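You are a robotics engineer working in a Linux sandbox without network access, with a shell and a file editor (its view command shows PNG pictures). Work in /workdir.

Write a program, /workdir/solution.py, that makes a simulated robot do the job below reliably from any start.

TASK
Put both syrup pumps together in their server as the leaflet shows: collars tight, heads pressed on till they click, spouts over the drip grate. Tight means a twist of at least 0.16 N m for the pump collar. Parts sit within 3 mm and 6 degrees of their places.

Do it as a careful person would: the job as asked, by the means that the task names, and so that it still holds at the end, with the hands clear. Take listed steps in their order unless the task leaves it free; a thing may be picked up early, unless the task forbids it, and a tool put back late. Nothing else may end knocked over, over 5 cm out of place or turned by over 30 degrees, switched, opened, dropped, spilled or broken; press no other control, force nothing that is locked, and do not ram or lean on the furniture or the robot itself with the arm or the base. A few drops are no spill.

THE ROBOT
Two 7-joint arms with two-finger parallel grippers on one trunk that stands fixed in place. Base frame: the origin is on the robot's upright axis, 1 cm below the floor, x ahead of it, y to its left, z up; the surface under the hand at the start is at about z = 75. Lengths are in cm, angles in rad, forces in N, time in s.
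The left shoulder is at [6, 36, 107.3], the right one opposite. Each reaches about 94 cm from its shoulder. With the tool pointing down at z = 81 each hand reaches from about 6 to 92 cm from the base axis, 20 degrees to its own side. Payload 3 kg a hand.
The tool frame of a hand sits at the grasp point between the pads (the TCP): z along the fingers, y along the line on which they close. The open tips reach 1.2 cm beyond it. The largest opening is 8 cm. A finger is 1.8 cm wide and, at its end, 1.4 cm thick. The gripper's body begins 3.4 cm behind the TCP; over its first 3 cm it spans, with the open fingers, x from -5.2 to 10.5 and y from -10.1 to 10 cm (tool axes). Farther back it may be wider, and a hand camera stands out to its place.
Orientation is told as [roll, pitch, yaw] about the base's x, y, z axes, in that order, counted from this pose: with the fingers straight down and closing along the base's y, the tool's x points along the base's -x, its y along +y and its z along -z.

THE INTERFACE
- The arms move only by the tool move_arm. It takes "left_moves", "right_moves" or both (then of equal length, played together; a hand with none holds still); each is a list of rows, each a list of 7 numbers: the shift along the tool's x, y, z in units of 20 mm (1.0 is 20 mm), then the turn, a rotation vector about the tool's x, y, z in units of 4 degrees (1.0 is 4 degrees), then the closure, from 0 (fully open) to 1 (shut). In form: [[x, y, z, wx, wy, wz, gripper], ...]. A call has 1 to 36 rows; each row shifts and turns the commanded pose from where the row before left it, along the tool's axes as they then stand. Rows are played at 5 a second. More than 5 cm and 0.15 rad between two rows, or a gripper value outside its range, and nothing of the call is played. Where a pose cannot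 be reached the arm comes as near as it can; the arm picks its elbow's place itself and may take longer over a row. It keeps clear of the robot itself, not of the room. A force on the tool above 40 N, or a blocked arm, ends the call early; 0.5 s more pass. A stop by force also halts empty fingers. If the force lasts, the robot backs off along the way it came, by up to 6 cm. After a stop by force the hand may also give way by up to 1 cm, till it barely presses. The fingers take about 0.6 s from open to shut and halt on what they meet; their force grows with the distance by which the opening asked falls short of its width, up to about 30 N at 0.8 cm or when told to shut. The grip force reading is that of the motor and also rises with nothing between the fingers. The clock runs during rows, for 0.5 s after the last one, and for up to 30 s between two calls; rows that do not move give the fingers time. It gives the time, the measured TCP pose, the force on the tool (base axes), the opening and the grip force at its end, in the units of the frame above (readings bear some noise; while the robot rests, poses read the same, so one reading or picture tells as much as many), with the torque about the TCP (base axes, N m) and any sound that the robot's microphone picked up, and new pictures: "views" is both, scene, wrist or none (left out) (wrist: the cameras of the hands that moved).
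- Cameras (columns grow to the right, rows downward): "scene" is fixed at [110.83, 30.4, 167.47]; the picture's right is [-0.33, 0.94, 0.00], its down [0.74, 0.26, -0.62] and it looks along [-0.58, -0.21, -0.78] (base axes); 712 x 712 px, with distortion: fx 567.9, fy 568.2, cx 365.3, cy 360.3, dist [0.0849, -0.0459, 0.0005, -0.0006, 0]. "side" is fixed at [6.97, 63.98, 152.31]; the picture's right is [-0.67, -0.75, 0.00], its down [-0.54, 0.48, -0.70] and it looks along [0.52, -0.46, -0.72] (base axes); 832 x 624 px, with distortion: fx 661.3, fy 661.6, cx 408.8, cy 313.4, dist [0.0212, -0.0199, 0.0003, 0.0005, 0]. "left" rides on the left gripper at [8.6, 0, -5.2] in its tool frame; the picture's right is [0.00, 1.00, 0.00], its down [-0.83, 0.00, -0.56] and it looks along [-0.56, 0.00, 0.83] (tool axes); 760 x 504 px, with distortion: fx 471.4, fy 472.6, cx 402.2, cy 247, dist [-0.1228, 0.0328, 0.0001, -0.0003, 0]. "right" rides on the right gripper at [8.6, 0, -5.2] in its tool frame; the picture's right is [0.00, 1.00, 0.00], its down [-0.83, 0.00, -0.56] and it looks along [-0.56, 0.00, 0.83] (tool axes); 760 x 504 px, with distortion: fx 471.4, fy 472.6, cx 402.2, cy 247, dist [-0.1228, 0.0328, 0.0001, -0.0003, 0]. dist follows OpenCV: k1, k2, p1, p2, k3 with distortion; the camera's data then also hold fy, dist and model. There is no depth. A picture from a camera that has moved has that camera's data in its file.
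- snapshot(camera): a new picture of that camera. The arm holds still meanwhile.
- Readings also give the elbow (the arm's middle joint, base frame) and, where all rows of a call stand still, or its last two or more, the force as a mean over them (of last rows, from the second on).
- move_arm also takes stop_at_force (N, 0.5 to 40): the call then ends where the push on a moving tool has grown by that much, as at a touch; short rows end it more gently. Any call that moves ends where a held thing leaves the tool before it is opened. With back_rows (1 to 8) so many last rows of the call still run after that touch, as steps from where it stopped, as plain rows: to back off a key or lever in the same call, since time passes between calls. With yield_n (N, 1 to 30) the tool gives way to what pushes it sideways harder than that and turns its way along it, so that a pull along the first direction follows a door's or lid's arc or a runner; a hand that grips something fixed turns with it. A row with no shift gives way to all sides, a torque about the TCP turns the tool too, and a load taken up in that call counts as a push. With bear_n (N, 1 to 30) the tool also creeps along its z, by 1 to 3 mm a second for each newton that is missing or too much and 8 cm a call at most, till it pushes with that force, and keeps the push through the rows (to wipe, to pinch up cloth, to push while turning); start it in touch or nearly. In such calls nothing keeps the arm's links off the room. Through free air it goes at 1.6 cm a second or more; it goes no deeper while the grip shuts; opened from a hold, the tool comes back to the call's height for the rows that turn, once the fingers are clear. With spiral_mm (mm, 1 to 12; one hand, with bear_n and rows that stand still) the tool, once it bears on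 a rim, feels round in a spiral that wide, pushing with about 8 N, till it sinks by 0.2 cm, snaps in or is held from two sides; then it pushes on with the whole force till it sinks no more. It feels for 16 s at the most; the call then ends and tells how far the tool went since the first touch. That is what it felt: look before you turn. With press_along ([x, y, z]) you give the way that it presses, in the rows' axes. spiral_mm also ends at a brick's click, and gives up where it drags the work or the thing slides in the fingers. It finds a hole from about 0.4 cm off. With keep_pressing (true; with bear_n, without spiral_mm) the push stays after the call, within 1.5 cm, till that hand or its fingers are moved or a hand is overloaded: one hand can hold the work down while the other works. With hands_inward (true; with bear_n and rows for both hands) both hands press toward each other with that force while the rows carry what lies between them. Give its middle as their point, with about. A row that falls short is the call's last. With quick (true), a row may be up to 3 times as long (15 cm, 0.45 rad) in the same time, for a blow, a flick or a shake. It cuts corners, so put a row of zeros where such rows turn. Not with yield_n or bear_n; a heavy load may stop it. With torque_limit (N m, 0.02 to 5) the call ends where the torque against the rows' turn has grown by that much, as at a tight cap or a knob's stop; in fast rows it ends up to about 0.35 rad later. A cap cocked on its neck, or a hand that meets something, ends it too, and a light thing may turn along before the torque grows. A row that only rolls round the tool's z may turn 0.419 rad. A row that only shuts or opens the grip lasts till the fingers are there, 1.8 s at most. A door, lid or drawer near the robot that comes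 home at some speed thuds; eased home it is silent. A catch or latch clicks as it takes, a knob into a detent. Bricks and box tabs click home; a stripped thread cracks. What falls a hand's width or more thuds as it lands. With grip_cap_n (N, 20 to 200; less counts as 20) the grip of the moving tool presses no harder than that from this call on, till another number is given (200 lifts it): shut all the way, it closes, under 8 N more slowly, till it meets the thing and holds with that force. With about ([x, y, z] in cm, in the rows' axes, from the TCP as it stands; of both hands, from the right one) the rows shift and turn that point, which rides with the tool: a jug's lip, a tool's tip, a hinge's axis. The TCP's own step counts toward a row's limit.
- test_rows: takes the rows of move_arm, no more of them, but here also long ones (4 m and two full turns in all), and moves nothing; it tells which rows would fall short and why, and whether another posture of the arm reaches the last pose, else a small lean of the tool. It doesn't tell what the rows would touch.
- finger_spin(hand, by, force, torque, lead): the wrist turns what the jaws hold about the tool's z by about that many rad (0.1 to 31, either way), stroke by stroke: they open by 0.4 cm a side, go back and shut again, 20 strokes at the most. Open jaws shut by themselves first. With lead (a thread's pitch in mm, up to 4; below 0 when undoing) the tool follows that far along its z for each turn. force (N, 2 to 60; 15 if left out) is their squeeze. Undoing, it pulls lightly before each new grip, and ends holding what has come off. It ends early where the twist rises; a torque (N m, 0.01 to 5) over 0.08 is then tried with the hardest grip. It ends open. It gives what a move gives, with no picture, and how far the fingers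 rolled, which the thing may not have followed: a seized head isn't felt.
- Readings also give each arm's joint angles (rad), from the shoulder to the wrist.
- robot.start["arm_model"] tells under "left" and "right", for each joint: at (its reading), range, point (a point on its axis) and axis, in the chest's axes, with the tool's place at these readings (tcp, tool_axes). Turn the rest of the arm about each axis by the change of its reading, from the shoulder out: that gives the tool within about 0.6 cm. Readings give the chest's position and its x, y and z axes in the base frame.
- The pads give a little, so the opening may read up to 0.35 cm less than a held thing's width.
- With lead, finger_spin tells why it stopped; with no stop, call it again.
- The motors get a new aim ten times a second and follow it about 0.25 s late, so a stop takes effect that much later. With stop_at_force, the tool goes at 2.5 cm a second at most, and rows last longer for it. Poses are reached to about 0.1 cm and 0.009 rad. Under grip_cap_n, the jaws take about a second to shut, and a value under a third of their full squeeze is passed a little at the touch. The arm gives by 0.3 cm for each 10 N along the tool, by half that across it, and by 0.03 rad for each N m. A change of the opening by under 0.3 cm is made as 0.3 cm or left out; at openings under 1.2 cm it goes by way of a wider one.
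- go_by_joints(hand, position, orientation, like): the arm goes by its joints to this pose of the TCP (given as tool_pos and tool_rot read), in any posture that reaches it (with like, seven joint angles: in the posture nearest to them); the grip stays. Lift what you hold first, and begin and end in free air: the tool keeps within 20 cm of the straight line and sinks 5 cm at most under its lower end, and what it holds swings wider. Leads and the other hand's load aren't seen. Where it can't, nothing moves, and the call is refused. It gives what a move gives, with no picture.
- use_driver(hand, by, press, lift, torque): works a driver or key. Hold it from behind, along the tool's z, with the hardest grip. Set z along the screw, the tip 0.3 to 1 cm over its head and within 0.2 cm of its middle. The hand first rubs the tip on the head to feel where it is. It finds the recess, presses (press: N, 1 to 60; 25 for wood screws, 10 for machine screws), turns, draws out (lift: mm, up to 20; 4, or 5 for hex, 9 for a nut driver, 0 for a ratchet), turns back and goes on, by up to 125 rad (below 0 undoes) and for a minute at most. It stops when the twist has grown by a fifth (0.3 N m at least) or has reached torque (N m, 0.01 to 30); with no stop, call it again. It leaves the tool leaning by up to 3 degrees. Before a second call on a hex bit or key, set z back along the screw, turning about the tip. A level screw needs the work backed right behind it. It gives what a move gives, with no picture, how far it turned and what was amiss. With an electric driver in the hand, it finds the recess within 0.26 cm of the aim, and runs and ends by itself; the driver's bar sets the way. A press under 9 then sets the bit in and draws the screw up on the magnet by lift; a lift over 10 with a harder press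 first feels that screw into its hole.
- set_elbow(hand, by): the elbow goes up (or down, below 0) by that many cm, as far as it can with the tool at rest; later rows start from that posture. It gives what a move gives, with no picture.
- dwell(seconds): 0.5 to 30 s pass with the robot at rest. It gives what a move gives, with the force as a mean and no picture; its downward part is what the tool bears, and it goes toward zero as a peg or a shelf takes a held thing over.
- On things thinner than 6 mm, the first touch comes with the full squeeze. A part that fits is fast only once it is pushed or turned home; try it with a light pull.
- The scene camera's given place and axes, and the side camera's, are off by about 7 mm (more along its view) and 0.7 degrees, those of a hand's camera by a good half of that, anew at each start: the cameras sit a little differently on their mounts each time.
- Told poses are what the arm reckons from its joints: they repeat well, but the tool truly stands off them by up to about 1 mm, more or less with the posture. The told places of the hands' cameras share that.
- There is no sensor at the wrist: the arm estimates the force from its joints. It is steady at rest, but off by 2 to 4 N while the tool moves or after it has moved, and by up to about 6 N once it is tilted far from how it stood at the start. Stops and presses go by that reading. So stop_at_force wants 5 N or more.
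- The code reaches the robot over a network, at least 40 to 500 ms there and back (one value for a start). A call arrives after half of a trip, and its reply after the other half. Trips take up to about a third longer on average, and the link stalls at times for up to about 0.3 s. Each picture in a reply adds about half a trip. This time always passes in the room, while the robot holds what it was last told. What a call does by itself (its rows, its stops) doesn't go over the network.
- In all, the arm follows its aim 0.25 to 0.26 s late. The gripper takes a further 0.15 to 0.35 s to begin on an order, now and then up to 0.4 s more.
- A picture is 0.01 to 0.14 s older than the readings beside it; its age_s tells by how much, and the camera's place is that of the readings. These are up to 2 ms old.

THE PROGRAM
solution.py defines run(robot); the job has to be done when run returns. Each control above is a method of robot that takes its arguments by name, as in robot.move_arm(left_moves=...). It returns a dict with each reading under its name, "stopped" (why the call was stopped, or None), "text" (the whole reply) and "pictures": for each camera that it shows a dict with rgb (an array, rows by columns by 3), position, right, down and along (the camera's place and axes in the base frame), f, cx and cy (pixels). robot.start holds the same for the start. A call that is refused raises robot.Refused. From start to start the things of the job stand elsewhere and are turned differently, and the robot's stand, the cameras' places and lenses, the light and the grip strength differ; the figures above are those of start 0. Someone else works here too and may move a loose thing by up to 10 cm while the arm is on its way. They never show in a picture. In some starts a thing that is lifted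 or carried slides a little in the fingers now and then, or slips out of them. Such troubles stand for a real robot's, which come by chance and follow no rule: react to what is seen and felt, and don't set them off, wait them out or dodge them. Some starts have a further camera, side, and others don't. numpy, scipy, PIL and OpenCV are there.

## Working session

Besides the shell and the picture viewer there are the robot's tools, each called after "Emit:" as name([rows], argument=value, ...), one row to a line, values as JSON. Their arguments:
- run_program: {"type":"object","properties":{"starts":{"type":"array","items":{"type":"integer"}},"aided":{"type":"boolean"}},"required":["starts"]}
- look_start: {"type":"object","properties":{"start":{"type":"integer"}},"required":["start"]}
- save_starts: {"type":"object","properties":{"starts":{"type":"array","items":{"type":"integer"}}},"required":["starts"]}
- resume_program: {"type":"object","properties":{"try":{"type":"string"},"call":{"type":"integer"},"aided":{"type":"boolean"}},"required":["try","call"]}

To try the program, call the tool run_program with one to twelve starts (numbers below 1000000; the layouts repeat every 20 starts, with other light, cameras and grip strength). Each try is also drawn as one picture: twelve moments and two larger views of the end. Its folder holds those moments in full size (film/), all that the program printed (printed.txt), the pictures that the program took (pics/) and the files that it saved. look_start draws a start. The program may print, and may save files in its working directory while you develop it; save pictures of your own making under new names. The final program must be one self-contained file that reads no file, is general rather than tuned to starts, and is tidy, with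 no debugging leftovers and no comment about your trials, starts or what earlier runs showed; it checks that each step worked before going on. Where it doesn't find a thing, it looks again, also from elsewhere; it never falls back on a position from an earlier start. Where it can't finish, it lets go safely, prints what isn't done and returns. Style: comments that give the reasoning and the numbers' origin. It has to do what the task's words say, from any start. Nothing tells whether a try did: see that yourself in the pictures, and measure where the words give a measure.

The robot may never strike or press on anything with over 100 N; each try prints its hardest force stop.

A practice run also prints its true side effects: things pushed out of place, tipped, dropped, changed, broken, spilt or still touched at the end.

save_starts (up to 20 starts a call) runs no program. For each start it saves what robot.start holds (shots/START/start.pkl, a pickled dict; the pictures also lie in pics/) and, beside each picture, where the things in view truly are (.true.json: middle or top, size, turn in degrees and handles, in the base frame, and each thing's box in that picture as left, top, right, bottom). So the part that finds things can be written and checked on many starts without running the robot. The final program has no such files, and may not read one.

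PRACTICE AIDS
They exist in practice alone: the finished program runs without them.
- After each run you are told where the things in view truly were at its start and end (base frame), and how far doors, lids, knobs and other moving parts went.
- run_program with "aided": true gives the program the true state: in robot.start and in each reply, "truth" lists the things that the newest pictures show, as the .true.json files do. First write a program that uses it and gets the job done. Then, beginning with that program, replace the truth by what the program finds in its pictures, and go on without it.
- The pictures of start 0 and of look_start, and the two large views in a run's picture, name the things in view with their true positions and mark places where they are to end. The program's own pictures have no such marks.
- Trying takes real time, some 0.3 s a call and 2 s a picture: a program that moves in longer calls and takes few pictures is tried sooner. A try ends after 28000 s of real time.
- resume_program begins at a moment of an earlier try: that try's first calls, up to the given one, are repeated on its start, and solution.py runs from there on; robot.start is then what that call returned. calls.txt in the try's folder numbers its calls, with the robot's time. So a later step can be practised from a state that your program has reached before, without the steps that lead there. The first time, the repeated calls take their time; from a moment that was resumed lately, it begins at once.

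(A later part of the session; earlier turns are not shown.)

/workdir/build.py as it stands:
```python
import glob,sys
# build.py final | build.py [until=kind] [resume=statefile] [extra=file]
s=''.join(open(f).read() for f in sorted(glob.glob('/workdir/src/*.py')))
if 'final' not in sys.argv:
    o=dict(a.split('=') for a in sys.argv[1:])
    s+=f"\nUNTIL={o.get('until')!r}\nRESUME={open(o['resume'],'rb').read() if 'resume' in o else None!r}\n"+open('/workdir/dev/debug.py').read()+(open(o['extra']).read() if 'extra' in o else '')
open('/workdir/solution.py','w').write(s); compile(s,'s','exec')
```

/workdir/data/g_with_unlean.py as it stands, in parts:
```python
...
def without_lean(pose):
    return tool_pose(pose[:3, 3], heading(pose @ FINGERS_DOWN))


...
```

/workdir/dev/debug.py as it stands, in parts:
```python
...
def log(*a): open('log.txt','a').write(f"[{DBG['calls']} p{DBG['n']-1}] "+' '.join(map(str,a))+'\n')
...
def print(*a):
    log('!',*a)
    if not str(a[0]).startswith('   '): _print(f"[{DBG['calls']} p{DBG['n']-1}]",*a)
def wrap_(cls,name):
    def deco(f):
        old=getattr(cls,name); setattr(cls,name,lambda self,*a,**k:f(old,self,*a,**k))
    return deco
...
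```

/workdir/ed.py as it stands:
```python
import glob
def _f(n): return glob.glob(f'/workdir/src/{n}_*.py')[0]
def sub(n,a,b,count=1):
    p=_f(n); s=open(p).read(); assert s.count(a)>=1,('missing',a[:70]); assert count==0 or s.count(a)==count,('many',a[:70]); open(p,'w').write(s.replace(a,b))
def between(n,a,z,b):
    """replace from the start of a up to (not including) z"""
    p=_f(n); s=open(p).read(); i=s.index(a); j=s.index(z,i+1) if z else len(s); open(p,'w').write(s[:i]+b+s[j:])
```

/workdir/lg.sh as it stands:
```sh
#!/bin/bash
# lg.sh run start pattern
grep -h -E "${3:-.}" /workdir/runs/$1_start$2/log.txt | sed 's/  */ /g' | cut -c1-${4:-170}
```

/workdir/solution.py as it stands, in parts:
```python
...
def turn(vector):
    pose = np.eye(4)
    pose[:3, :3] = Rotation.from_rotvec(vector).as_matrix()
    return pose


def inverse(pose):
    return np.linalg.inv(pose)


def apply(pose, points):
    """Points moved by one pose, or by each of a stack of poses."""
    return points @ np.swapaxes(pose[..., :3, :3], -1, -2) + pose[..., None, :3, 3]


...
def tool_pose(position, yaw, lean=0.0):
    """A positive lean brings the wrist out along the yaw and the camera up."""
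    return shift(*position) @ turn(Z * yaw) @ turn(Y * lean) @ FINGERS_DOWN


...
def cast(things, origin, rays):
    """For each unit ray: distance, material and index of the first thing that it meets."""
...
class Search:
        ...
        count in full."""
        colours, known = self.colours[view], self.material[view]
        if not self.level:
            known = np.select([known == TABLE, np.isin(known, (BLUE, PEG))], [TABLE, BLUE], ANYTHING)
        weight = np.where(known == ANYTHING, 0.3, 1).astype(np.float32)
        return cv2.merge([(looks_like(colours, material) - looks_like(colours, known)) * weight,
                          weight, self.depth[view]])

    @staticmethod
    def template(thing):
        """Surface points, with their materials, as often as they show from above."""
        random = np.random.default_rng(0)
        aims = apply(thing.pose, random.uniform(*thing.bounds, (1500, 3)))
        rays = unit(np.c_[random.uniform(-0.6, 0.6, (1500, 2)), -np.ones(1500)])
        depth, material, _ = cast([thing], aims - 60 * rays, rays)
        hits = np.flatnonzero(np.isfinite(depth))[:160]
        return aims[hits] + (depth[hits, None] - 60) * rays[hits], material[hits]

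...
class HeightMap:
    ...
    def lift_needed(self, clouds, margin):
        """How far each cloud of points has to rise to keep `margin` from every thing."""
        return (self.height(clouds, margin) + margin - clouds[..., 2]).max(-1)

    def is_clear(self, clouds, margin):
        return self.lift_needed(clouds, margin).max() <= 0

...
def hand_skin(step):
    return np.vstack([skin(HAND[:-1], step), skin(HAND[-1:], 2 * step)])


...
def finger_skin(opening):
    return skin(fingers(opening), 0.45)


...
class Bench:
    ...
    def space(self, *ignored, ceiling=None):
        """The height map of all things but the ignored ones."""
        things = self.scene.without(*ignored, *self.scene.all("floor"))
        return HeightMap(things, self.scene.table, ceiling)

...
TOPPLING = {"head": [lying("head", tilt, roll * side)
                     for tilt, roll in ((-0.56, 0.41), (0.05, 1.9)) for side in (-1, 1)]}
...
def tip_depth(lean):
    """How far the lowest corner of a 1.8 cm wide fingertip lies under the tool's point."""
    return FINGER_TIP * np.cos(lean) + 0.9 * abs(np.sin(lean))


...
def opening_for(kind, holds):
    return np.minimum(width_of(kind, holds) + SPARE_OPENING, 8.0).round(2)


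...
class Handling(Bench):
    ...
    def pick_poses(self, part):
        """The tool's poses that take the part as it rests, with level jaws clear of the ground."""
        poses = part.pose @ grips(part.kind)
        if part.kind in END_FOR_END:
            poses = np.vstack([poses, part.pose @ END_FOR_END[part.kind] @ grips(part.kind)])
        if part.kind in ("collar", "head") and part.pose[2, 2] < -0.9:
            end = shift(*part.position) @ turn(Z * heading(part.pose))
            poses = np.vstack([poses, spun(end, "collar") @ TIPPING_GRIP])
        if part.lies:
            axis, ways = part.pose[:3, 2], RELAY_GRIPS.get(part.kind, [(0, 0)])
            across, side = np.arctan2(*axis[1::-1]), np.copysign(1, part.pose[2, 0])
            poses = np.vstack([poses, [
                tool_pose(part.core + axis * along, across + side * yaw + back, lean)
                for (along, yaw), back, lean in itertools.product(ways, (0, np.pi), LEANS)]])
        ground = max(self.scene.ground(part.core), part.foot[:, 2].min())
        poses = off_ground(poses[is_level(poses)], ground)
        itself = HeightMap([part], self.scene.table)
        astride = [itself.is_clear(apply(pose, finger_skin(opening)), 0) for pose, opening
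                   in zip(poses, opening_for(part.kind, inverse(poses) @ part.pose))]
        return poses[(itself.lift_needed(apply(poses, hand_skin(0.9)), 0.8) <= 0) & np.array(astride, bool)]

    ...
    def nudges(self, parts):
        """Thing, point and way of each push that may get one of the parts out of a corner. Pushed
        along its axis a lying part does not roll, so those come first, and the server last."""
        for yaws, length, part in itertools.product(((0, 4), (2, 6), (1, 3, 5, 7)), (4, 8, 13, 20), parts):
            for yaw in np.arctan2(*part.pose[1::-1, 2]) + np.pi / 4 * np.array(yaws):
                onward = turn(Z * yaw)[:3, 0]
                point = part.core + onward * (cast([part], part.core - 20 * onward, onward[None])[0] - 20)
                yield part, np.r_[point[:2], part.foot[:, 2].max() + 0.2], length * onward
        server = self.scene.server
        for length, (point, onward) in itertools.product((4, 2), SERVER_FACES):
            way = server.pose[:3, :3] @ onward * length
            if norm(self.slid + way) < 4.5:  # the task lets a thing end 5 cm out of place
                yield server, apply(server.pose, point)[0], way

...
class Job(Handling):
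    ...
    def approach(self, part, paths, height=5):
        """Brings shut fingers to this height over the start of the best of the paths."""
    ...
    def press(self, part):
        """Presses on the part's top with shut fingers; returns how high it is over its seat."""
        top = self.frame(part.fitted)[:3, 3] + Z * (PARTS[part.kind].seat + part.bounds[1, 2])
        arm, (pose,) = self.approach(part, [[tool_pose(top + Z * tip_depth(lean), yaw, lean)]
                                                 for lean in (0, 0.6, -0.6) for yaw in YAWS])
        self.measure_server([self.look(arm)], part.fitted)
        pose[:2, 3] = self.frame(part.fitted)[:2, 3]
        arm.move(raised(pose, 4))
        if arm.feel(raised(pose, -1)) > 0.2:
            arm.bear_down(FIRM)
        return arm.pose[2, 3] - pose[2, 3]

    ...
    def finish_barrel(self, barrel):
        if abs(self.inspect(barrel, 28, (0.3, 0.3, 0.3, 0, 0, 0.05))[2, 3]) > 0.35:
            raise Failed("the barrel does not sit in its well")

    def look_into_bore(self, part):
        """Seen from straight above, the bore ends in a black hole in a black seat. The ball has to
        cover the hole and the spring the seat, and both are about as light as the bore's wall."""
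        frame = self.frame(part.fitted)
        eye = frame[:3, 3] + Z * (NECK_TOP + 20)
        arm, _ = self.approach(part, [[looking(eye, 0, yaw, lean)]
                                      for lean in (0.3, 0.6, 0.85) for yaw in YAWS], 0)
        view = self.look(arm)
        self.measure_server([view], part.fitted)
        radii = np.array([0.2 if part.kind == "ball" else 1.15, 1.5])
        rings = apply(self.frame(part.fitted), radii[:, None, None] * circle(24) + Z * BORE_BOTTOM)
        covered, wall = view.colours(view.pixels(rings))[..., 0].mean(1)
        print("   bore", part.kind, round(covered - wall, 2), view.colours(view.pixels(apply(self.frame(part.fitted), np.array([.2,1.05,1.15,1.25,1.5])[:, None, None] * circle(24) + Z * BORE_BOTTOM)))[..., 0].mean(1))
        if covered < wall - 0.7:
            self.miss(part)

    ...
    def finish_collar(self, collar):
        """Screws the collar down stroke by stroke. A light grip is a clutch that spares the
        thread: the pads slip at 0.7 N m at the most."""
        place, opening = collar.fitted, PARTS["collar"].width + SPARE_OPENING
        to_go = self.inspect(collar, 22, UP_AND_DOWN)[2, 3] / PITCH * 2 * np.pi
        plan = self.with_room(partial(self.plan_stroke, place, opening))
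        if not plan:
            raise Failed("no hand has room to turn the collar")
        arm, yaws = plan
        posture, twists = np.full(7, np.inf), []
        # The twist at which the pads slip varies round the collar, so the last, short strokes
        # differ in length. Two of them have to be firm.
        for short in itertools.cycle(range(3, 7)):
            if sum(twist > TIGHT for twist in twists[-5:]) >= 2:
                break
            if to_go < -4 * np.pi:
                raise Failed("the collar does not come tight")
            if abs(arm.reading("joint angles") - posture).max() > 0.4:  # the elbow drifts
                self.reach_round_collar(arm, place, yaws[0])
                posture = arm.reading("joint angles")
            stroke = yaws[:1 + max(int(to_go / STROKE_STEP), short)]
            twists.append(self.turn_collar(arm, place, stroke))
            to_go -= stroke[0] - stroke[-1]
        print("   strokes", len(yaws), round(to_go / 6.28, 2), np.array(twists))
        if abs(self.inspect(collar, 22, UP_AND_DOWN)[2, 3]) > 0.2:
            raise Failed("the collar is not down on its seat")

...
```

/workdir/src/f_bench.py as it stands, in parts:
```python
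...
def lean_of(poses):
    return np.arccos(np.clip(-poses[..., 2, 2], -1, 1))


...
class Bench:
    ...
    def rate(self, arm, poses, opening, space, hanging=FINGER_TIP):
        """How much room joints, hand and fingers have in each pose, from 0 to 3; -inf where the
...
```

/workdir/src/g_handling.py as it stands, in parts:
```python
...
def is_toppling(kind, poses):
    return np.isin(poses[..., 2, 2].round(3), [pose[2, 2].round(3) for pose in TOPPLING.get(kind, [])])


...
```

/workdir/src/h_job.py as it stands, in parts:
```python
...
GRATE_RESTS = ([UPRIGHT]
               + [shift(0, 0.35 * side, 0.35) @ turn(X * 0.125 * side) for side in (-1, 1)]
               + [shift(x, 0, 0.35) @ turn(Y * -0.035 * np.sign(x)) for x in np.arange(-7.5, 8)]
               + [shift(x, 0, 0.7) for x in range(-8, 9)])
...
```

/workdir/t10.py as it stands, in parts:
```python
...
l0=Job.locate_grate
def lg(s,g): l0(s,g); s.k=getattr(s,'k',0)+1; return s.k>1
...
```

```bash
cd /workdir && for s in 63 69; do ./lg.sh 040 $s 'DROP|RECOV|found|pick |!|thud|LOST' 150 | grep -v 'anew'; echo; done; ./lg.sh 040 63 . 130| tail -14;  ./lg.sh 040 69 . 130| tail -12
```

```text
[48 p15] pick head right [53.84 13.14 73.95] lean 0.0 
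[59 p17] RECOVERED 0
[63 p17] DROP -1.2
[77 p20] found head p18 [50.84 20.07 1.16] [-0.06 -0.03 -0.09] a-1.1 t90/90
[77 p20] pick barrel left [73.52 18.03 73.95] lean 0.8 
[97 p23] pick barrel left [52.48 25.48 76.61] lean 0.2 lies
[118 p26] pick head right [55.05 18.99 75.65] lean 0.0 lies
[142 p29] pick grate left [ 45.14 -11.03 73.95] lean 0.0 
[167 p32] pick head right [52.42 -7.61 75.65] lean 0.8 lies
[182 p34] ! the head can't be brought to its place in this grip
[190 p35] pick head right [51.4 19.89 75.65] lean 0.2 lies
[211 p38] pick head left [49.9 -9.92 75.65] lean 0.8 lies
[245 p44] found head p42 [48.92 22.62 1.4 ] [ 0.02 -0.08 -0.05] a-0.2 t1/0
[245 p44] pick head right [52.82 24.03 73.95] lean 0.0 
[259 p46] RECOVERED 4
[261 p46] . r J z 17.74 off [ 4.3 0.55 -2.37] F [ 0.9 -0.3 -0.2] gap 3.4 the robot refused (it found no way there; nothing moved) 
[265 p46] DROP -1.2
[279 p49] found head p47 [44.18 19.48 1.33] [-0.02 -0.02 0.08] a-0.3 t174/178
[279 p49] pick head left [47.68 17.35 76.8 ] lean 1.0 
[308 p55] found head p53 [46.1 -8.33 1.16] [-0.1 -0.03 -0.09] a1.3 t90/90
[308 p55] pick head right [50.12 -6.66 75.65] lean 0.8 lies
[341 p61] found head p59 [47.97 23.38 1.4 ] [-0.03 -0.02 -0.05] a-0.1 t1/0
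[341 p61] pick head right [51.28 20.88 73.95] lean 0.0 
[352 p63] RECOVERED 2
[354 p63] . r J z 19.84 off [ 2.83 -2.45 1.72] F [1.4 0.8 0.2] gap 3.4 the robot refused (it found no way there; nothing moved) 
[359 p63] DROP -1.2
[373 p66] found head p64 [46.23 21.11 1.33] [-0.07 0.01 0.08] a-0.2 t175/178
[373 p66] pick head left [49.54 18.68 76.8 ] lean 1.0 
[402 p72] found head p70 [51.95 27.22 1.16] [-0.05 0.02 -0.09] a1.0 t90/90
[402 p72] pick head left [54.61 30.65 75.65] lean 0.2 lies
[422 p75] pick head right [49.9 -6.08 75.65] lean 0.8 lies
[456 p81] found head p79 [49.17 26.45 1.16] [-0.03 0.05 -0.09] a0.8 t90/90
[456 p81] pick barrel left [85.51 32.93 73.95] lean 0.2 
[478 p84] pick head left [52.08 23.22 75.65] lean 0.8 lies
[508 p90] found head p88 [79.09 31.25 1.4 ] [-0.01 -0.05 -0.05] a-0.5 t1/0
[508 p90] pick head left [74.94 31.43 73.95] lean 0.0 
[519 p92] RECOVERED 4
[523 p92] DROP -0.6
[533 p95] found head p93 [53.07 30.05 1.4 ] [-0.03 -0.05 -0.05] a-0.6 t1/0
[533 p95] pick head right [50.89 26.51 73.95] lean 0.0 
[547 p97] RECOVERED 0
[551 p97] DROP -1.2
[552 p97] . r z 20.2 off [0.01 0.12 0. ] F [ 0.7 -1. 1.7] gap 7.99 thud, thud 
[713 p146] LOST head p98
[713 p146] ! Stopped: the head is nowhere to be seen. Not done: grate, barrel, barrel, ball, ball, spring, spring, plunger, plunger, collar, collar, h

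[48 p15] pick head left [42.95 33.31 74.51] lean 0.2 
[61 p17] RECOVERED 0
[66 p17] DROP -1.3
[67 p17] . l z 20.07 off [ 0.04 0.01 -0.02] F [ 0.9 -1. -0.4] gap 7.99 thud 
[68 p17] . l J z 27.72 off [ 0.02 -0.02 -0. ] F [-1.4 -1.9 -1.5] gap 7.99 thud 
[230 p66] LOST head p18
[230 p66] ! Stopped: the head is nowhere to be seen. Not done: grate, barrel, barrel, ball, ball, spring, spring, plunger, plunger, collar, collar, he

[519 p92] . l grip200 z 1.81 off [ 0.01 -0.01 0.01] F [-0.5 -0.8 0.6] gap 3.37 
[519 p92] picked head [-0.11 0.07 0.05] a-0.4 t1/0 35.7
[519 p92] RECOVERED 4
[523 p92] DROP -0.6
[533 p95] found head p93 [53.07 30.05 1.4 ] [-0.03 -0.05 -0.05] a-0.6 t1/0
[533 p95] pick head right [50.89 26.51 73.95] lean 0.0 
[546 p97] . r stop7 z 1.75 off [ 0.06 0.04 -0.05] F [ 1.6 -1.9 2.3] gap 4.69 
[547 p97] . r grip200 z 1.75 off [ 0.06 0.05 -0.05] F [ 0.9 -3.5 3.7] gap 3.4 
[547 p97] picked head [-0.08 -0.01 0.05] a0.1 t1/0 36.2
[547 p97] RECOVERED 0
[551 p97] DROP -1.2
[552 p97] . r z 20.2 off [0.01 0.12 0. ] F [ 0.7 -1. 1.7] gap 7.99 thud, thud 
[713 p146] LOST head p98
[713 p146] ! Stopped: the head is nowhere to be seen. Not done: grate, barrel, barrel, ball, ball, spring, spring, plunger, plunge
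[48 p15] table 74.50943284251098
[48 p15] pick head left [42.95 33.31 74.51] lean 0.2 
[60 p17] . l stop7 z 1.93 off [ 0.09 0.02 -0.02] F [ 0.3 -0.8 1.1] gap 4.7 
[61 p17] . l grip200 z 1.94 off [ 0.08 0.03 -0.01] F [ 0.2 -0.7 1.2] gap 3.35 
[61 p17] picked head [-0.05 0.14 0.1 ] a0.4 t1/0 42.0
[61 p17] RECOVERED 0
[66 p17] DROP -1.3
[67 p17] . l z 20.07 off [ 0.04 0.01 -0.02] F [ 0.9 -1. -0.4] gap 7.99 thud 
[68 p17] . l J z 27.72 off [ 0.02 -0.02 -0. ] F [-1.4 -1.9 -1.5] gap 7.99 thud 
[230 p66] LOST head p18
[230 p66] ! Stopped: the head is nowhere to be seen. Not done: grate, barrel, barrel, ball, ball, spring, spring, plunger, plunger
```

```bash
cd /workdir && cp data/g_with_unlean.py src/g_handling.py && cat > e1.py <<'E'
from ed import *
between('g','        if len(some := np.flatnonzero(np.tile(is_toppling','        # A part is left out','''        # A finger that turns upright from more than 0.6 rad tips a toppling head back.
        toppling = np.tile(is_toppling(kind, targets), len(holds))
        scores[toppling & (lean_of(poses) > 0.6)] = -np.inf
        if len(some := np.flatnonzero(toppling & np.isfinite(scores))):
            upright = np.array([without_lean(pose) for pose in poses[some]])
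            scores[some] = np.minimum(scores[some], self.rate(arm, upright, 8, space))
''')
E
python3 e1.py; cat par.sh; cat t3.py | head -30; (time ./par.sh t10.py) 2>&1 | sed 's/  */ /g' | grep -v 'Both pumps' | cut -c1-210
```

```text
#!/bin/bash
export OMP_NUM_THREADS=1 OPENBLAS_NUM_THREADS=1
python3 $1 0 1 2 3 4 5 6 7 8 9 > /tmp/a.txt 2>&1 &
python3 $1 10 11 12 13 14 15 16 17 18 19 > /tmp/b.txt 2>&1; wait; cat /tmp/a.txt /tmp/b.txt
from lib import *
import sys,time
for s in map(int,sys.argv[1:]):
    d=load(s); cams,V=views_of(d); V=[v for v in V if v.tag=='survey']; t0=time.time(); T=truth_of(V)
    sc=Scene(); sc.calibrate(V)
    print(s,f'{time.time()-t0:.0f}s table',round(sc.table-[float(t.position[2]) for t in T if t.kind=='server'][0],2),'missing',[k for k,n in COUNTS.items() if len(sc.all(k))<(1 if k=='leaflet' else n)],'wrong',[(t.kind,t.position) for t in sc.things if t.kind not in('leaflet','floor') and (norm(err(t,T)[0][:2])>1 or abs(err(t,T)[1])>20)],[t.position[:2].round() for t in sc.all('leaflet')])
    pickle.dump(dict(table=sc.table,border=sc.corner,things=[(t.kind,t.pose) for t in sc.things],cams={h:(c.error,c.table_colour) for h,c in cams.items()}),open(f'data/sv{s}.pkl','wb'))
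Traceback (most recent call last):
 File "/workdir/t10.py", line 40, in <module>
 for s in map(int,sys.argv[1:]): dry(s)
 ~~~^^^
 File "/workdir/t10.py", line 38, in dry
 Bench.find_everything=fe; r=Fake(d); run(r); print(s,' '.join(LOG),r.n,'calls',round(time.time()-t0),'s',flush=True)
 ~~~^^^
 File "<string>", line 2270, in run
 File "<string>", line 2250, in complete
 File "<string>", line 2113, in finish_grate
 File "/workdir/t10.py", line 29, in lg
 def lg(s,g): l0(s,g); s.k=getattr(s,'k',0)+1; return s.k>1
 ~~^^^^^
 File "<string>", line 2091, in locate_grate
 File "<string>", line 1945, in wire_contrast
AttributeError: 'V0' object has no attribute 'colours'
Traceback (most recent call last):
 File "/workdir/t10.py", line 40, in <module>
 for s in map(int,sys.argv[1:]): dry(s)
 ~~~^^^
 File "/workdir/t10.py", line 38, in dry
 Bench.find_everything=fe; r=Fake(d); run(r); print(s,' '.join(LOG),r.n,'calls',round(time.time()-t0),'s',flush=True)
 ~~~^^^
 File "<string>", line 2270, in run
 File "<string>", line 2250, in complete
 File "<string>", line 2113, in finish_grate
 File "/workdir/t10.py", line 29, in lg
 def lg(s,g): l0(s,g); s.k=getattr(s,'k',0)+1; return s.k>1
 ~~^^^^^
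 File "<string>", line 2091, in locate_grate
 File "<string>", line 1945, in wire_contrast
AttributeError: 'V0' object has no attribute 'colours'

real	0m50.495s
user	0m55.590s
sys	0m1.535s
```

```bash
cd /workdir && python3 - <<'E'
s=open('t10.py').read()
s=s.replace("def lg(s,g): l0(s,g); s.k=getattr(s,'k',0)+1; return s.k>1","lib.wire_contrast=lambda *a:0\ndef lg(s,g): l0(s,g); s.k=getattr(s,'k',0)+1; return GRATE_RESTS[s.k%3]")
open('t10.py','w').write(s)
E
(./par.sh t10.py 2>&1 | sed 's/  */ /g' | grep -v 'Both pumps' | cut -c1-210) ; awk 'length>100{print FILENAME":"FNR": "$0}' src/*.py | cut -c1-170
```

```text
0 graR0.2 barL0.0 barL0.0 balR0.0 balR0.0 sprL0.0 sprL0.0 pluR0.0 pluR0.0 colR0.0 [l12] colL0.2 [l16] heaR0.0 heaL0.2 354 calls 35 s
1 graL0.2 barL0.0 barL0.2 balL0.0 balL0.2 sprL0.0 sprL0.0 pluR0.0 pluR0.0 colR0.0 [l18] colR0.2 [r15] heaL0.0 heaL0.6 349 calls 36 s
grate: the grate was put down to be taken anew
2 graR0.0 graR0.2 barL0.0 barL0.0 balL0.2 balR0.0 sprL0.0 sprL0.4 pluR0.0 pluR0.0 colL0.0 [l18] colR0.0 [r15] heaL0.4 heaL0.6 372 calls 39 s
3 graR0.4 barL0.0 barL0.2 balR0.0 balR0.2 sprR0.0 sprR0.0 pluR0.0 pluL0.0 colR0.0 [l10] colL0.0 [r13] heaR0.0 heaR0.2 352 calls 35 s
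4 graL0.4 barL0.0 barL0.0 balL0.0 balL0.0 sprL0.0 sprL0.6 pluL0.0 pluR0.0 colL0.0 [l16] colL0.2 [l17] heaL0.2 heaL0.2 348 calls 35 s
5 graR0.4 barL0.0 barL0.0 balL0.0 balL0.0 sprR0.0 sprR0.2 pluR0.2 pluR0.2 colL0.0 [r15] colL0.2 [r18] heaR0.0 heaL0.2 363 calls 35 s
6 pluL0.0 graL0.4 barL0.0 barL0.0 balL0.0 balR0.2 sprR0.0 sprL0.0 pluL0.0 pluL0.2 colL0.0 [l15] colL0.6 [l17] heaL0.2 heaR0.2 366 calls 42 s
7 graR0.4 barL0.0 barL0.0 balR0.2 balR0.2 sprL0.0 sprR0.4 pluR0.0 pluL0.2 colL0.0 [l14] colR0.2 [l16] heaR0.0 heaR0.2 356 calls 35 s
8 graR0.2 barL0.0 barL0.0 balR0.2 balR0.0 sprR0.0 sprR0.0 pluL0.0 pluR0.2 colR0.0 [r17] colR0.6 [r15] heaR0.0 heaL0.2 359 calls 34 s
9 graL0.4 barL0.0 barL0.0 balL0.0 balR0.0 sprL0.0 sprL0.0 pluL0.0 pluR0.2 colL0.0 [l16] colL0.0 [l16] heaL0.2 heaR0.0 366 calls 34 s
10 graR0.2 barL0.0 barL0.0 barL0.0 balL0.0 balR0.0 sprL0.0 sprR0.2 pluR0.0 pluL0.0 colR0.0 [l17] colL0.4 [l18] heaR0.0 heaL0.4 389 calls 77 s
11 graL0.4 barL0.0 barL0.2 balL0.0 balL0.2 sprL0.0 sprL0.6 pluL0.0 pluL0.2 colL0.0 [l8] colL0.8 [l7] heaL0.2 heaL0.4 336 calls 30 s
12 graL0.4 barL0.0 barL0.0 balL0.0 balL0.0 sprL0.0 sprR0.0 pluR0.0 pluR0.0 colL0.0 [l16] colL0.2 [l17] heaR0.0 heaL0.2 360 calls 35 s
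13 graL0.2 barL0.0 barL0.0 balL0.0 balL0.4 sprL0.0 sprL0.0 pluL0.0 pluR0.0 colR0.0 [l14] colL0.0 [l17] heaL0.6 heaL0.8 367 calls 35 s
14 graR0.2 barL0.0 barL0.0 balL0.0 balR0.0 sprR0.0 sprL0.0 pluR0.0 pluR0.0 colL0.0 [l13] colL0.2 [l17] heaR0.0 heaL0.2 360 calls 35 s
15 barL0.0 graR0.2 barL0.0 barR0.0 balR0.4 balL0.6 sprR0.4 pluL0.0 sprR0.8 pluR0.0 pluR0.0 colL0.0 [l14] colL0.2 [l17] heaR0.2 heaL0.2 401 calls 53 s
16 graR0.2 barL0.0 barL0.0 balL0.0 balR0.0 sprR0.2 sprR0.2 pluL0.0 pluR0.2 colR0.0 [r16] colL0.2 [l15] heaR0.0 heaL0.0 359 calls 35 s
plunger: the plunger was put down to be taken anew
17 graL0.2 barL0.0 barL0.0 balL0.0 balR0.6 sprR0.4 sprL0.4 pluR0.0 pluL0.0 pluL0.9 colR0.0 [l15] colR0.0 [l15] heaR0.0 heaL0.2 382 calls 41 s
18 graR0.2 barL0.0 barL0.0 barL0.0 balL0.2 balR0.0 sprL0.0 sprL0.0 pluR0.0 pluR0.0 colR0.0 [r14] colR0.0 [l16] heaL0.0 heaL0.2 373 calls 67 s
19 graR0.2 barL0.0 barL0.0 balL0.0 balL0.2 sprL0.0 sprR0.0 pluL0.0 pluL0.2 colL0.0 [l17] colL0.2 [r18] heaL0.4 heaL0.4 354 calls 34 s
src/c_vision.py:251:         ahead, left = np.moveaxis((points[..., :2] - self.corner[:2, 3]) @ self.corner[:2, :2], -1, 0)
src/c_vision.py:393:         self.scene, self.views, self.centre, self.half, self.level = scene, views, centre, half, level
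src/c_vision.py:413:             known = np.select([known == TABLE, np.isin(known, (BLUE, PEG))], [TABLE, BLUE], ANYTHING)
src/e_arm.py:207:             if stopped:  # the robot's own aim then stays on the line, however the tool has given way
src/f_bench.py:109:         """Brings a camera to where it sees the thing freely and from a new side; returns the arm."""
src/g_handling.py:59: SERVER_FACES = (((0, -9.7, 0.4), Y), ((0, 9.7, 9.7), -Y), ((-11.8, 2, 9.7), X), ((11.8, 2, 9.7), -X))
src/g_handling.py:97:     return np.isin(poses[..., 2, 2].round(3), [pose[2, 2].round(3) for pose in TOPPLING.get(kind, [])])
src/g_handling.py:155:         return poses[(itself.lift_needed(apply(poses, hand_skin(0.9)), 0.8) <= 0) & np.array(astride, bool)]
src/g_handling.py:383:         for yaws, length, part in itertools.product(((0, 4), (2, 6), (1, 3, 5, 7)), (4, 8, 13, 20), parts):
src/g_handling.py:386:                 point = part.core + onward * (cast([part], part.core - 20 * onward, onward[None])[0] - 20)
src/g_handling.py:401:             if self.space(*group, *ignored).lift_needed(apply(steps[1:], thing.foot), 0.4).max() > 0.7:
src/h_job.py:227:         print("   bore", part.kind, round(covered - wall, 2), view.colours(view.pixels(apply(self.frame(part.fitted), np.array([.2,1.05,1.15,1.25,1.5])[
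```

```bash
cd /workdir && for k in ball spring; do grep -h "bore $k" runs/0{25,3[0-9]}*/log.txt | awk '{print $6}' | sort -n | tr '\n' ' ' | cut -c1-160; echo; done; echo press; grep -h "\] press" runs/0{25,3[0-9]}*/log.txt | awk '{print $4,$5}' | sort -k2 -n | awk '{printf "%s%s ",substr($1,1,1),$2}' | cut -c1-900; echo; echo barrel;  grep -h "inspect barrel" runs/0{25,3[0-9]}*/log.txt | sed 's/[][]/ /g' | awk '{print $7}' | sort -n | sed -n '1,4p;$p' | tr '\n' ' '; echo; echo head; grep -h "inspect head" runs/0{25,31,35}*/log.txt | sed 's/[][]/ /g' | awk '{print $7,$10,$14}' | sort -k2 -n | sed -n '1,3p' ;  grep -h "inspect head" runs/0{25,31,35}*/log.txt | sed 's/[][]/ /g' | awk '{print $7,$10,$14}' | sort -k2 -n | tail -3; grep -h strokes runs/035*/log.txt | sed 's/  */ /g' | cut -c1-170 | head -12
```

```text
-0.32 -0.24 -0.21 -0.2 -0.19 -0.18 -0.18 -0.18 -0.17 -0.16 -0.16 -0.16 -0.15 -0.15 -0.15 -0.15 -0.14 -0.14 -0.14 -0.14 -0.14 -0.14 -0.14 -0.13 -0.13 -0.13 -0.12

-0.37 -0.36 -0.33 -0.3 -0.3 -0.3 -0.28 -0.27 -0.27 -0.27 -0.26 -0.26 -0.26 -0.25 -0.25 -0.25 -0.25 -0.24 -0.24 -0.23 -0.23 -0.23 -0.22 -0.22 -0.22 -0.22 -0.22 -

press
p-0.13 p-0.07 p-0.07 p-0.04 p-0.04 p-0.03 p-0.02 p-0.01 p-0.01 p-0.01 p0.01 p0.01 p0.01 p0.02 p0.02 p0.02 p0.02 p0.02 p0.03 p0.03 p0.03 p0.03 p0.03 p0.04 p0.04 p0.04 p0.05 p0.05 p0.05 p0.06 p0.07 p0.07 p0.07 p0.08 p0.08 p0.08 p0.08 p0.08 p0.09 p0.1 p0.1 p0.1 p0.12 p0.13 p0.13 p0.13 p0.14 p0.14 p0.15 p0.2 p0.2 

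barrel
0.01 0.03 0.03 0.04 0.17 
head
0.18 -0.02 a0.4
0.26 -0.02 a0.0
0.27 -0.02 a-1.5
0.09 0.03 a0.2
0.26 0.03 a0.2
-0.11 0.1 a0.1
[651 p124] ! strokes 17 -0.03 [-0.04 0.05 -0.03 0.03 -0.01 0.01 0.01 0.03 0.6 0.52]
[788 p138] ! strokes 14 -0.08 [-0.03 0.01 0.04 -0.02 -0.02 -0.09 0.03 -0.08 -0. 0.03 0.29 0.41 0.43]
[503 p75] ! strokes 10 -0.24 [-0. -0.06 0.03 0.02 0.08 0.17 0.01 0.02 0.07 -0.04 -0.02 -0.07 0.03 -0.02 0.14 0.06 0.32 -0.02 0.63]
[631 p84] ! strokes 13 -0.34 [ 0.07 -0.02 -0.03 -0.05 -0.04 -0.01 -0.05 0.01 0.03 -0.06 0.01 0.08 0.54 0.15 0.06 0.39]
[784 p129] ! strokes 16 0.28 [ 0.01 -0.02 0.01 0.01 0.03 -0.01 -0. -0.09 0.04 0.37 0.41]
[475 p75] ! strokes 15 -0.3 [ 0.01 0.02 0.18 -0.07 0.02 -0.15 -0.04 0.04 0.06 -0.04 -0.1 0.28 0.4 0.35]
[594 p84] ! strokes 16 -0.37 [-0.04 -0.01 -0.04 -0.16 -0.01 0.02 0.02 -0.14 0.02 0.1 0.62 0.22 -0.04 0.64]
[491 p80] ! strokes 16 0.06 [ 0.01 -0.08 0.01 0.05 0.09 -0.12 -0.11 0.04 -0.02 0.56 0.52]
[618 p89] ! strokes 14 -0.25 [-0.02 -0. 0.02 -0.04 -0.01 0.08 -0.05 0.02 0. -0.07 0.27 0.08 0.12 0.49 0.4 ]
[585 p94] ! strokes 14 -0.07 [ 0.08 -0.05 0.24 0.12 0.26 -0.02 0.04 -0.06 -0.23 -0.1 0.47 0.5 ]
[745 p113] ! strokes 16 -0.3 [-0.06 0.09 -0.01 0. -0.03 0.09 0.07 0.33 -0.08 0.01 0.26 0.35]
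```

```bash
cd /workdir && cat > e1.py <<'E'
from ed import *
sub('c','''        ahead, left = np.moveaxis((points[..., :2] - self.corner[:2, 3]) @ self.corner[:2, :2], -1, 0)
''','''        local = (points[..., :2] - self.corner[:2, 3]) @ self.corner[:2, :2]
        ahead, left = np.moveaxis(local, -1, 0)
''')
sub('c','''        self.scene, self.views, self.centre, self.half, self.level = scene, views, centre, half, level
''','''        self.scene, self.views = scene, views
        self.centre, self.half, self.level = centre, half, level
''')
sub('c','''            known = np.select([known == TABLE, np.isin(known, (BLUE, PEG))], [TABLE, BLUE], ANYTHING)
''','''            plain = [known == TABLE, np.isin(known, (BLUE, PEG))]
            known = np.select(plain, [TABLE, BLUE], ANYTHING)
''')
sub('e',"# the robot's own aim then stays on the line, however the tool has given way","# the robot's own aim stays on the line, however the tool has given way")
sub('f','Brings a camera to where it sees the thing freely and from a new side; returns the arm.','Gives a camera a free view of the thing from a new side; returns its arm.')
sub('g','''SERVER_FACES = (((0, -9.7, 0.4), Y), ((0, 9.7, 9.7), -Y), ((-11.8''','''SERVER_FACES = (((0, -9.7, 0.4), Y), ((0, 9.7, 9.7), -Y),
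                ((-11.8''')
sub('g','''    return np.isin(poses[..., 2, 2].round(3), [pose[2, 2].round(3) for pose in TOPPLING.get(kind, [])])
''','''    tilts = [pose[2, 2] for pose in TOPPLING.get(kind, [])]
    return np.isclose(poses[..., 2, 2, None], tilts).any(-1)
''')
between('g','        astride = [itself','    @staticmethod\n    def holds_for','''        openings = opening_for(part.kind, inverse(poses) @ part.pose)
        astride = np.array([itself.is_clear(apply(pose, finger_skin(opening)), 0)
                            for pose, opening in zip(poses, openings)], bool)
        return poses[astride & (itself.lift_needed(apply(poses, hand_skin(0.9)), 0.8) <= 0)]

''')
between('g','        for yaws, length, part in itertools','                yield part, np.r_','''        eighths = (0, 4), (2, 6), (1, 3, 5, 7)
        for yaws, length, part in itertools.product(eighths, (4, 8, 13, 20), parts):
            for yaw in np.arctan2(*part.pose[1::-1, 2]) + np.pi / 4 * np.array(yaws):
                onward = turn(Z * yaw)[:3, 0]
                behind = part.core - 20 * onward
                point = behind + onward * cast([part], behind, onward[None])[0]
''')
sub('g','''            if self.space(*group, *ignored).lift_needed(apply(steps[1:], thing.foot), 0.4).max() > 0.7:
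''','''            track = apply(steps[1:], thing.foot)
            if self.space(*group, *ignored).lift_needed(track, 0.4).max() > 0.7:
''')
between('h','        print("   bore"','        if covered <','')
between('h','        print("   strokes"','        if abs(self.inspect','')
sub('h','''        arm, (pose,) = self.approach(part, [[tool_pose(top + Z * tip_depth(lean), yaw, lean)]
                                                 for lean''','''        arm, (pose,) = self.approach(part, [[tool_pose(top + Z * tip_depth(lean), yaw, lean)]
                                            for lean''')
E
python3 e1.py; cat >> dev/debug.py <<'E'
@wrap_(Job,'turn_collar')
def _(old,self,*a): r=old(self,*a); log('twist',round(r,2)); return r
@wrap_(Job,'locate_grate')
def _(old,self,*a): r=old(self,*a); log('rest',r[:3,3]); return r
E
python3 build.py final; awk 'length>100' solution.py; python3 - <<'E'
import re,ast,collections
s=open('/workdir/solution.py').read(); c=collections.Counter(re.findall(r'\w+',s)); t=ast.parse(s)
n={x.name for x in ast.walk(t) if isinstance(x,(ast.FunctionDef,ast.ClassDef))}|{x.id for x in ast.walk(t) if isinstance(x,ast.Name)}|{x.arg for x in ast.walk(t) if isinstance(x,ast.arg)}
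print([k for k in n if c[k]==1])
E
python3 -m pyflakes solution.py 2>&1 | head; mkdir -p data/svbak && cp data/sv*.pkl data/svbak/ && ./par.sh t3.py | sed 's/array//g; s/  */ /g' | cut -c1-150
```

```text
['__post_init__', 'slice', 'dict', 'Exception']
python3.13: No module named pyflakes
0 31s table -0.03 missing [] wrong [('neighbour', ([32. , 58. , 74.87]))] [([ 89., -11.])]
1 35s table -0.06 missing [] wrong [('neighbour', ([24.61, 60.76, 74.34]))] [([ 79., -15.])]
2 31s table -0.12 missing [] wrong [('neighbour', ([21. , 61. , 73.88]))] [([ 76., -16.])]
3 35s table -0.13 missing [] wrong [('neighbour', ([41.3 , 44.99, 73.37]))] [([ 89., -40.])]
4 36s table 0.0 missing [] wrong [('neighbour', ([33.65, 64.67, 74.6 ]))] [([91., -1.])]
5 36s table -0.16 missing [] wrong [('neighbour', ([33.18, 48.08, 74.34]))] [([ 93., -24.])]
6 35s table -0.15 missing [] wrong [('neighbour', ([23.63, 62.77, 73.35]))] [([80., -0.])]
7 36s table -0.12 missing [] wrong [('neighbour', ([31.14, 52.8 , 73.98]))] [([ 86., -26.])]
8 36s table -0.06 missing [] wrong [('neighbour', ([28.35, 38.02, 73.04]))] [([ 90., -28.])]
9 34s table 0.04 missing [] wrong [('neighbour', ([35.45, 60.23, 73.94]))] [([ 93., -16.])]
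10 35s table -0.07 missing [] wrong [('neighbour', ([20.86, 53.88, 73.53]))] [([ 79., -12.])]
11 36s table -0.01 missing [] wrong [('neighbour', ([42.77, 61.55, 74.89]))] [([ 94., -16.])]
12 37s table -0.06 missing [] wrong [('neighbour', ([29. , 61. , 74.84]))] [([ 88., -12.])]
13 35s table -0.13 missing [] wrong [('neighbour', ([20.31, 56.63, 74.47]))] [([ 79., -16.])]
14 35s table -0.2 missing [] wrong [('neighbour', ([28.74, 54.47, 74.6 ]))] [([ 88., -10.])]
15 35s table -0.02 missing [] wrong [('neighbour', ([35.09, 55.07, 74.68]))] [([ 83., -23.])]
16 36s table -0.06 missing [] wrong [('neighbour', ([33.56, 49.18, 74.64]))] [([ 82., -23.])]
17 38s table -0.04 missing [] wrong [('neighbour', ([30.91, 47.68, 73.56]))] [([ 82., -23.])]
18 35s table -0.02 missing [] wrong [('neighbour', ([29.22, 43.59, 74.38]))] [([ 79., -38.])]
19 35s table -0.05 missing [] wrong [('neighbour', ([22.7 , 57.95, 73.15]))] [([ 81., -12.])]
```

```bash
cd /workdir && python3 build.py && cp -r src src_bak5
```

```text
(no output)
```

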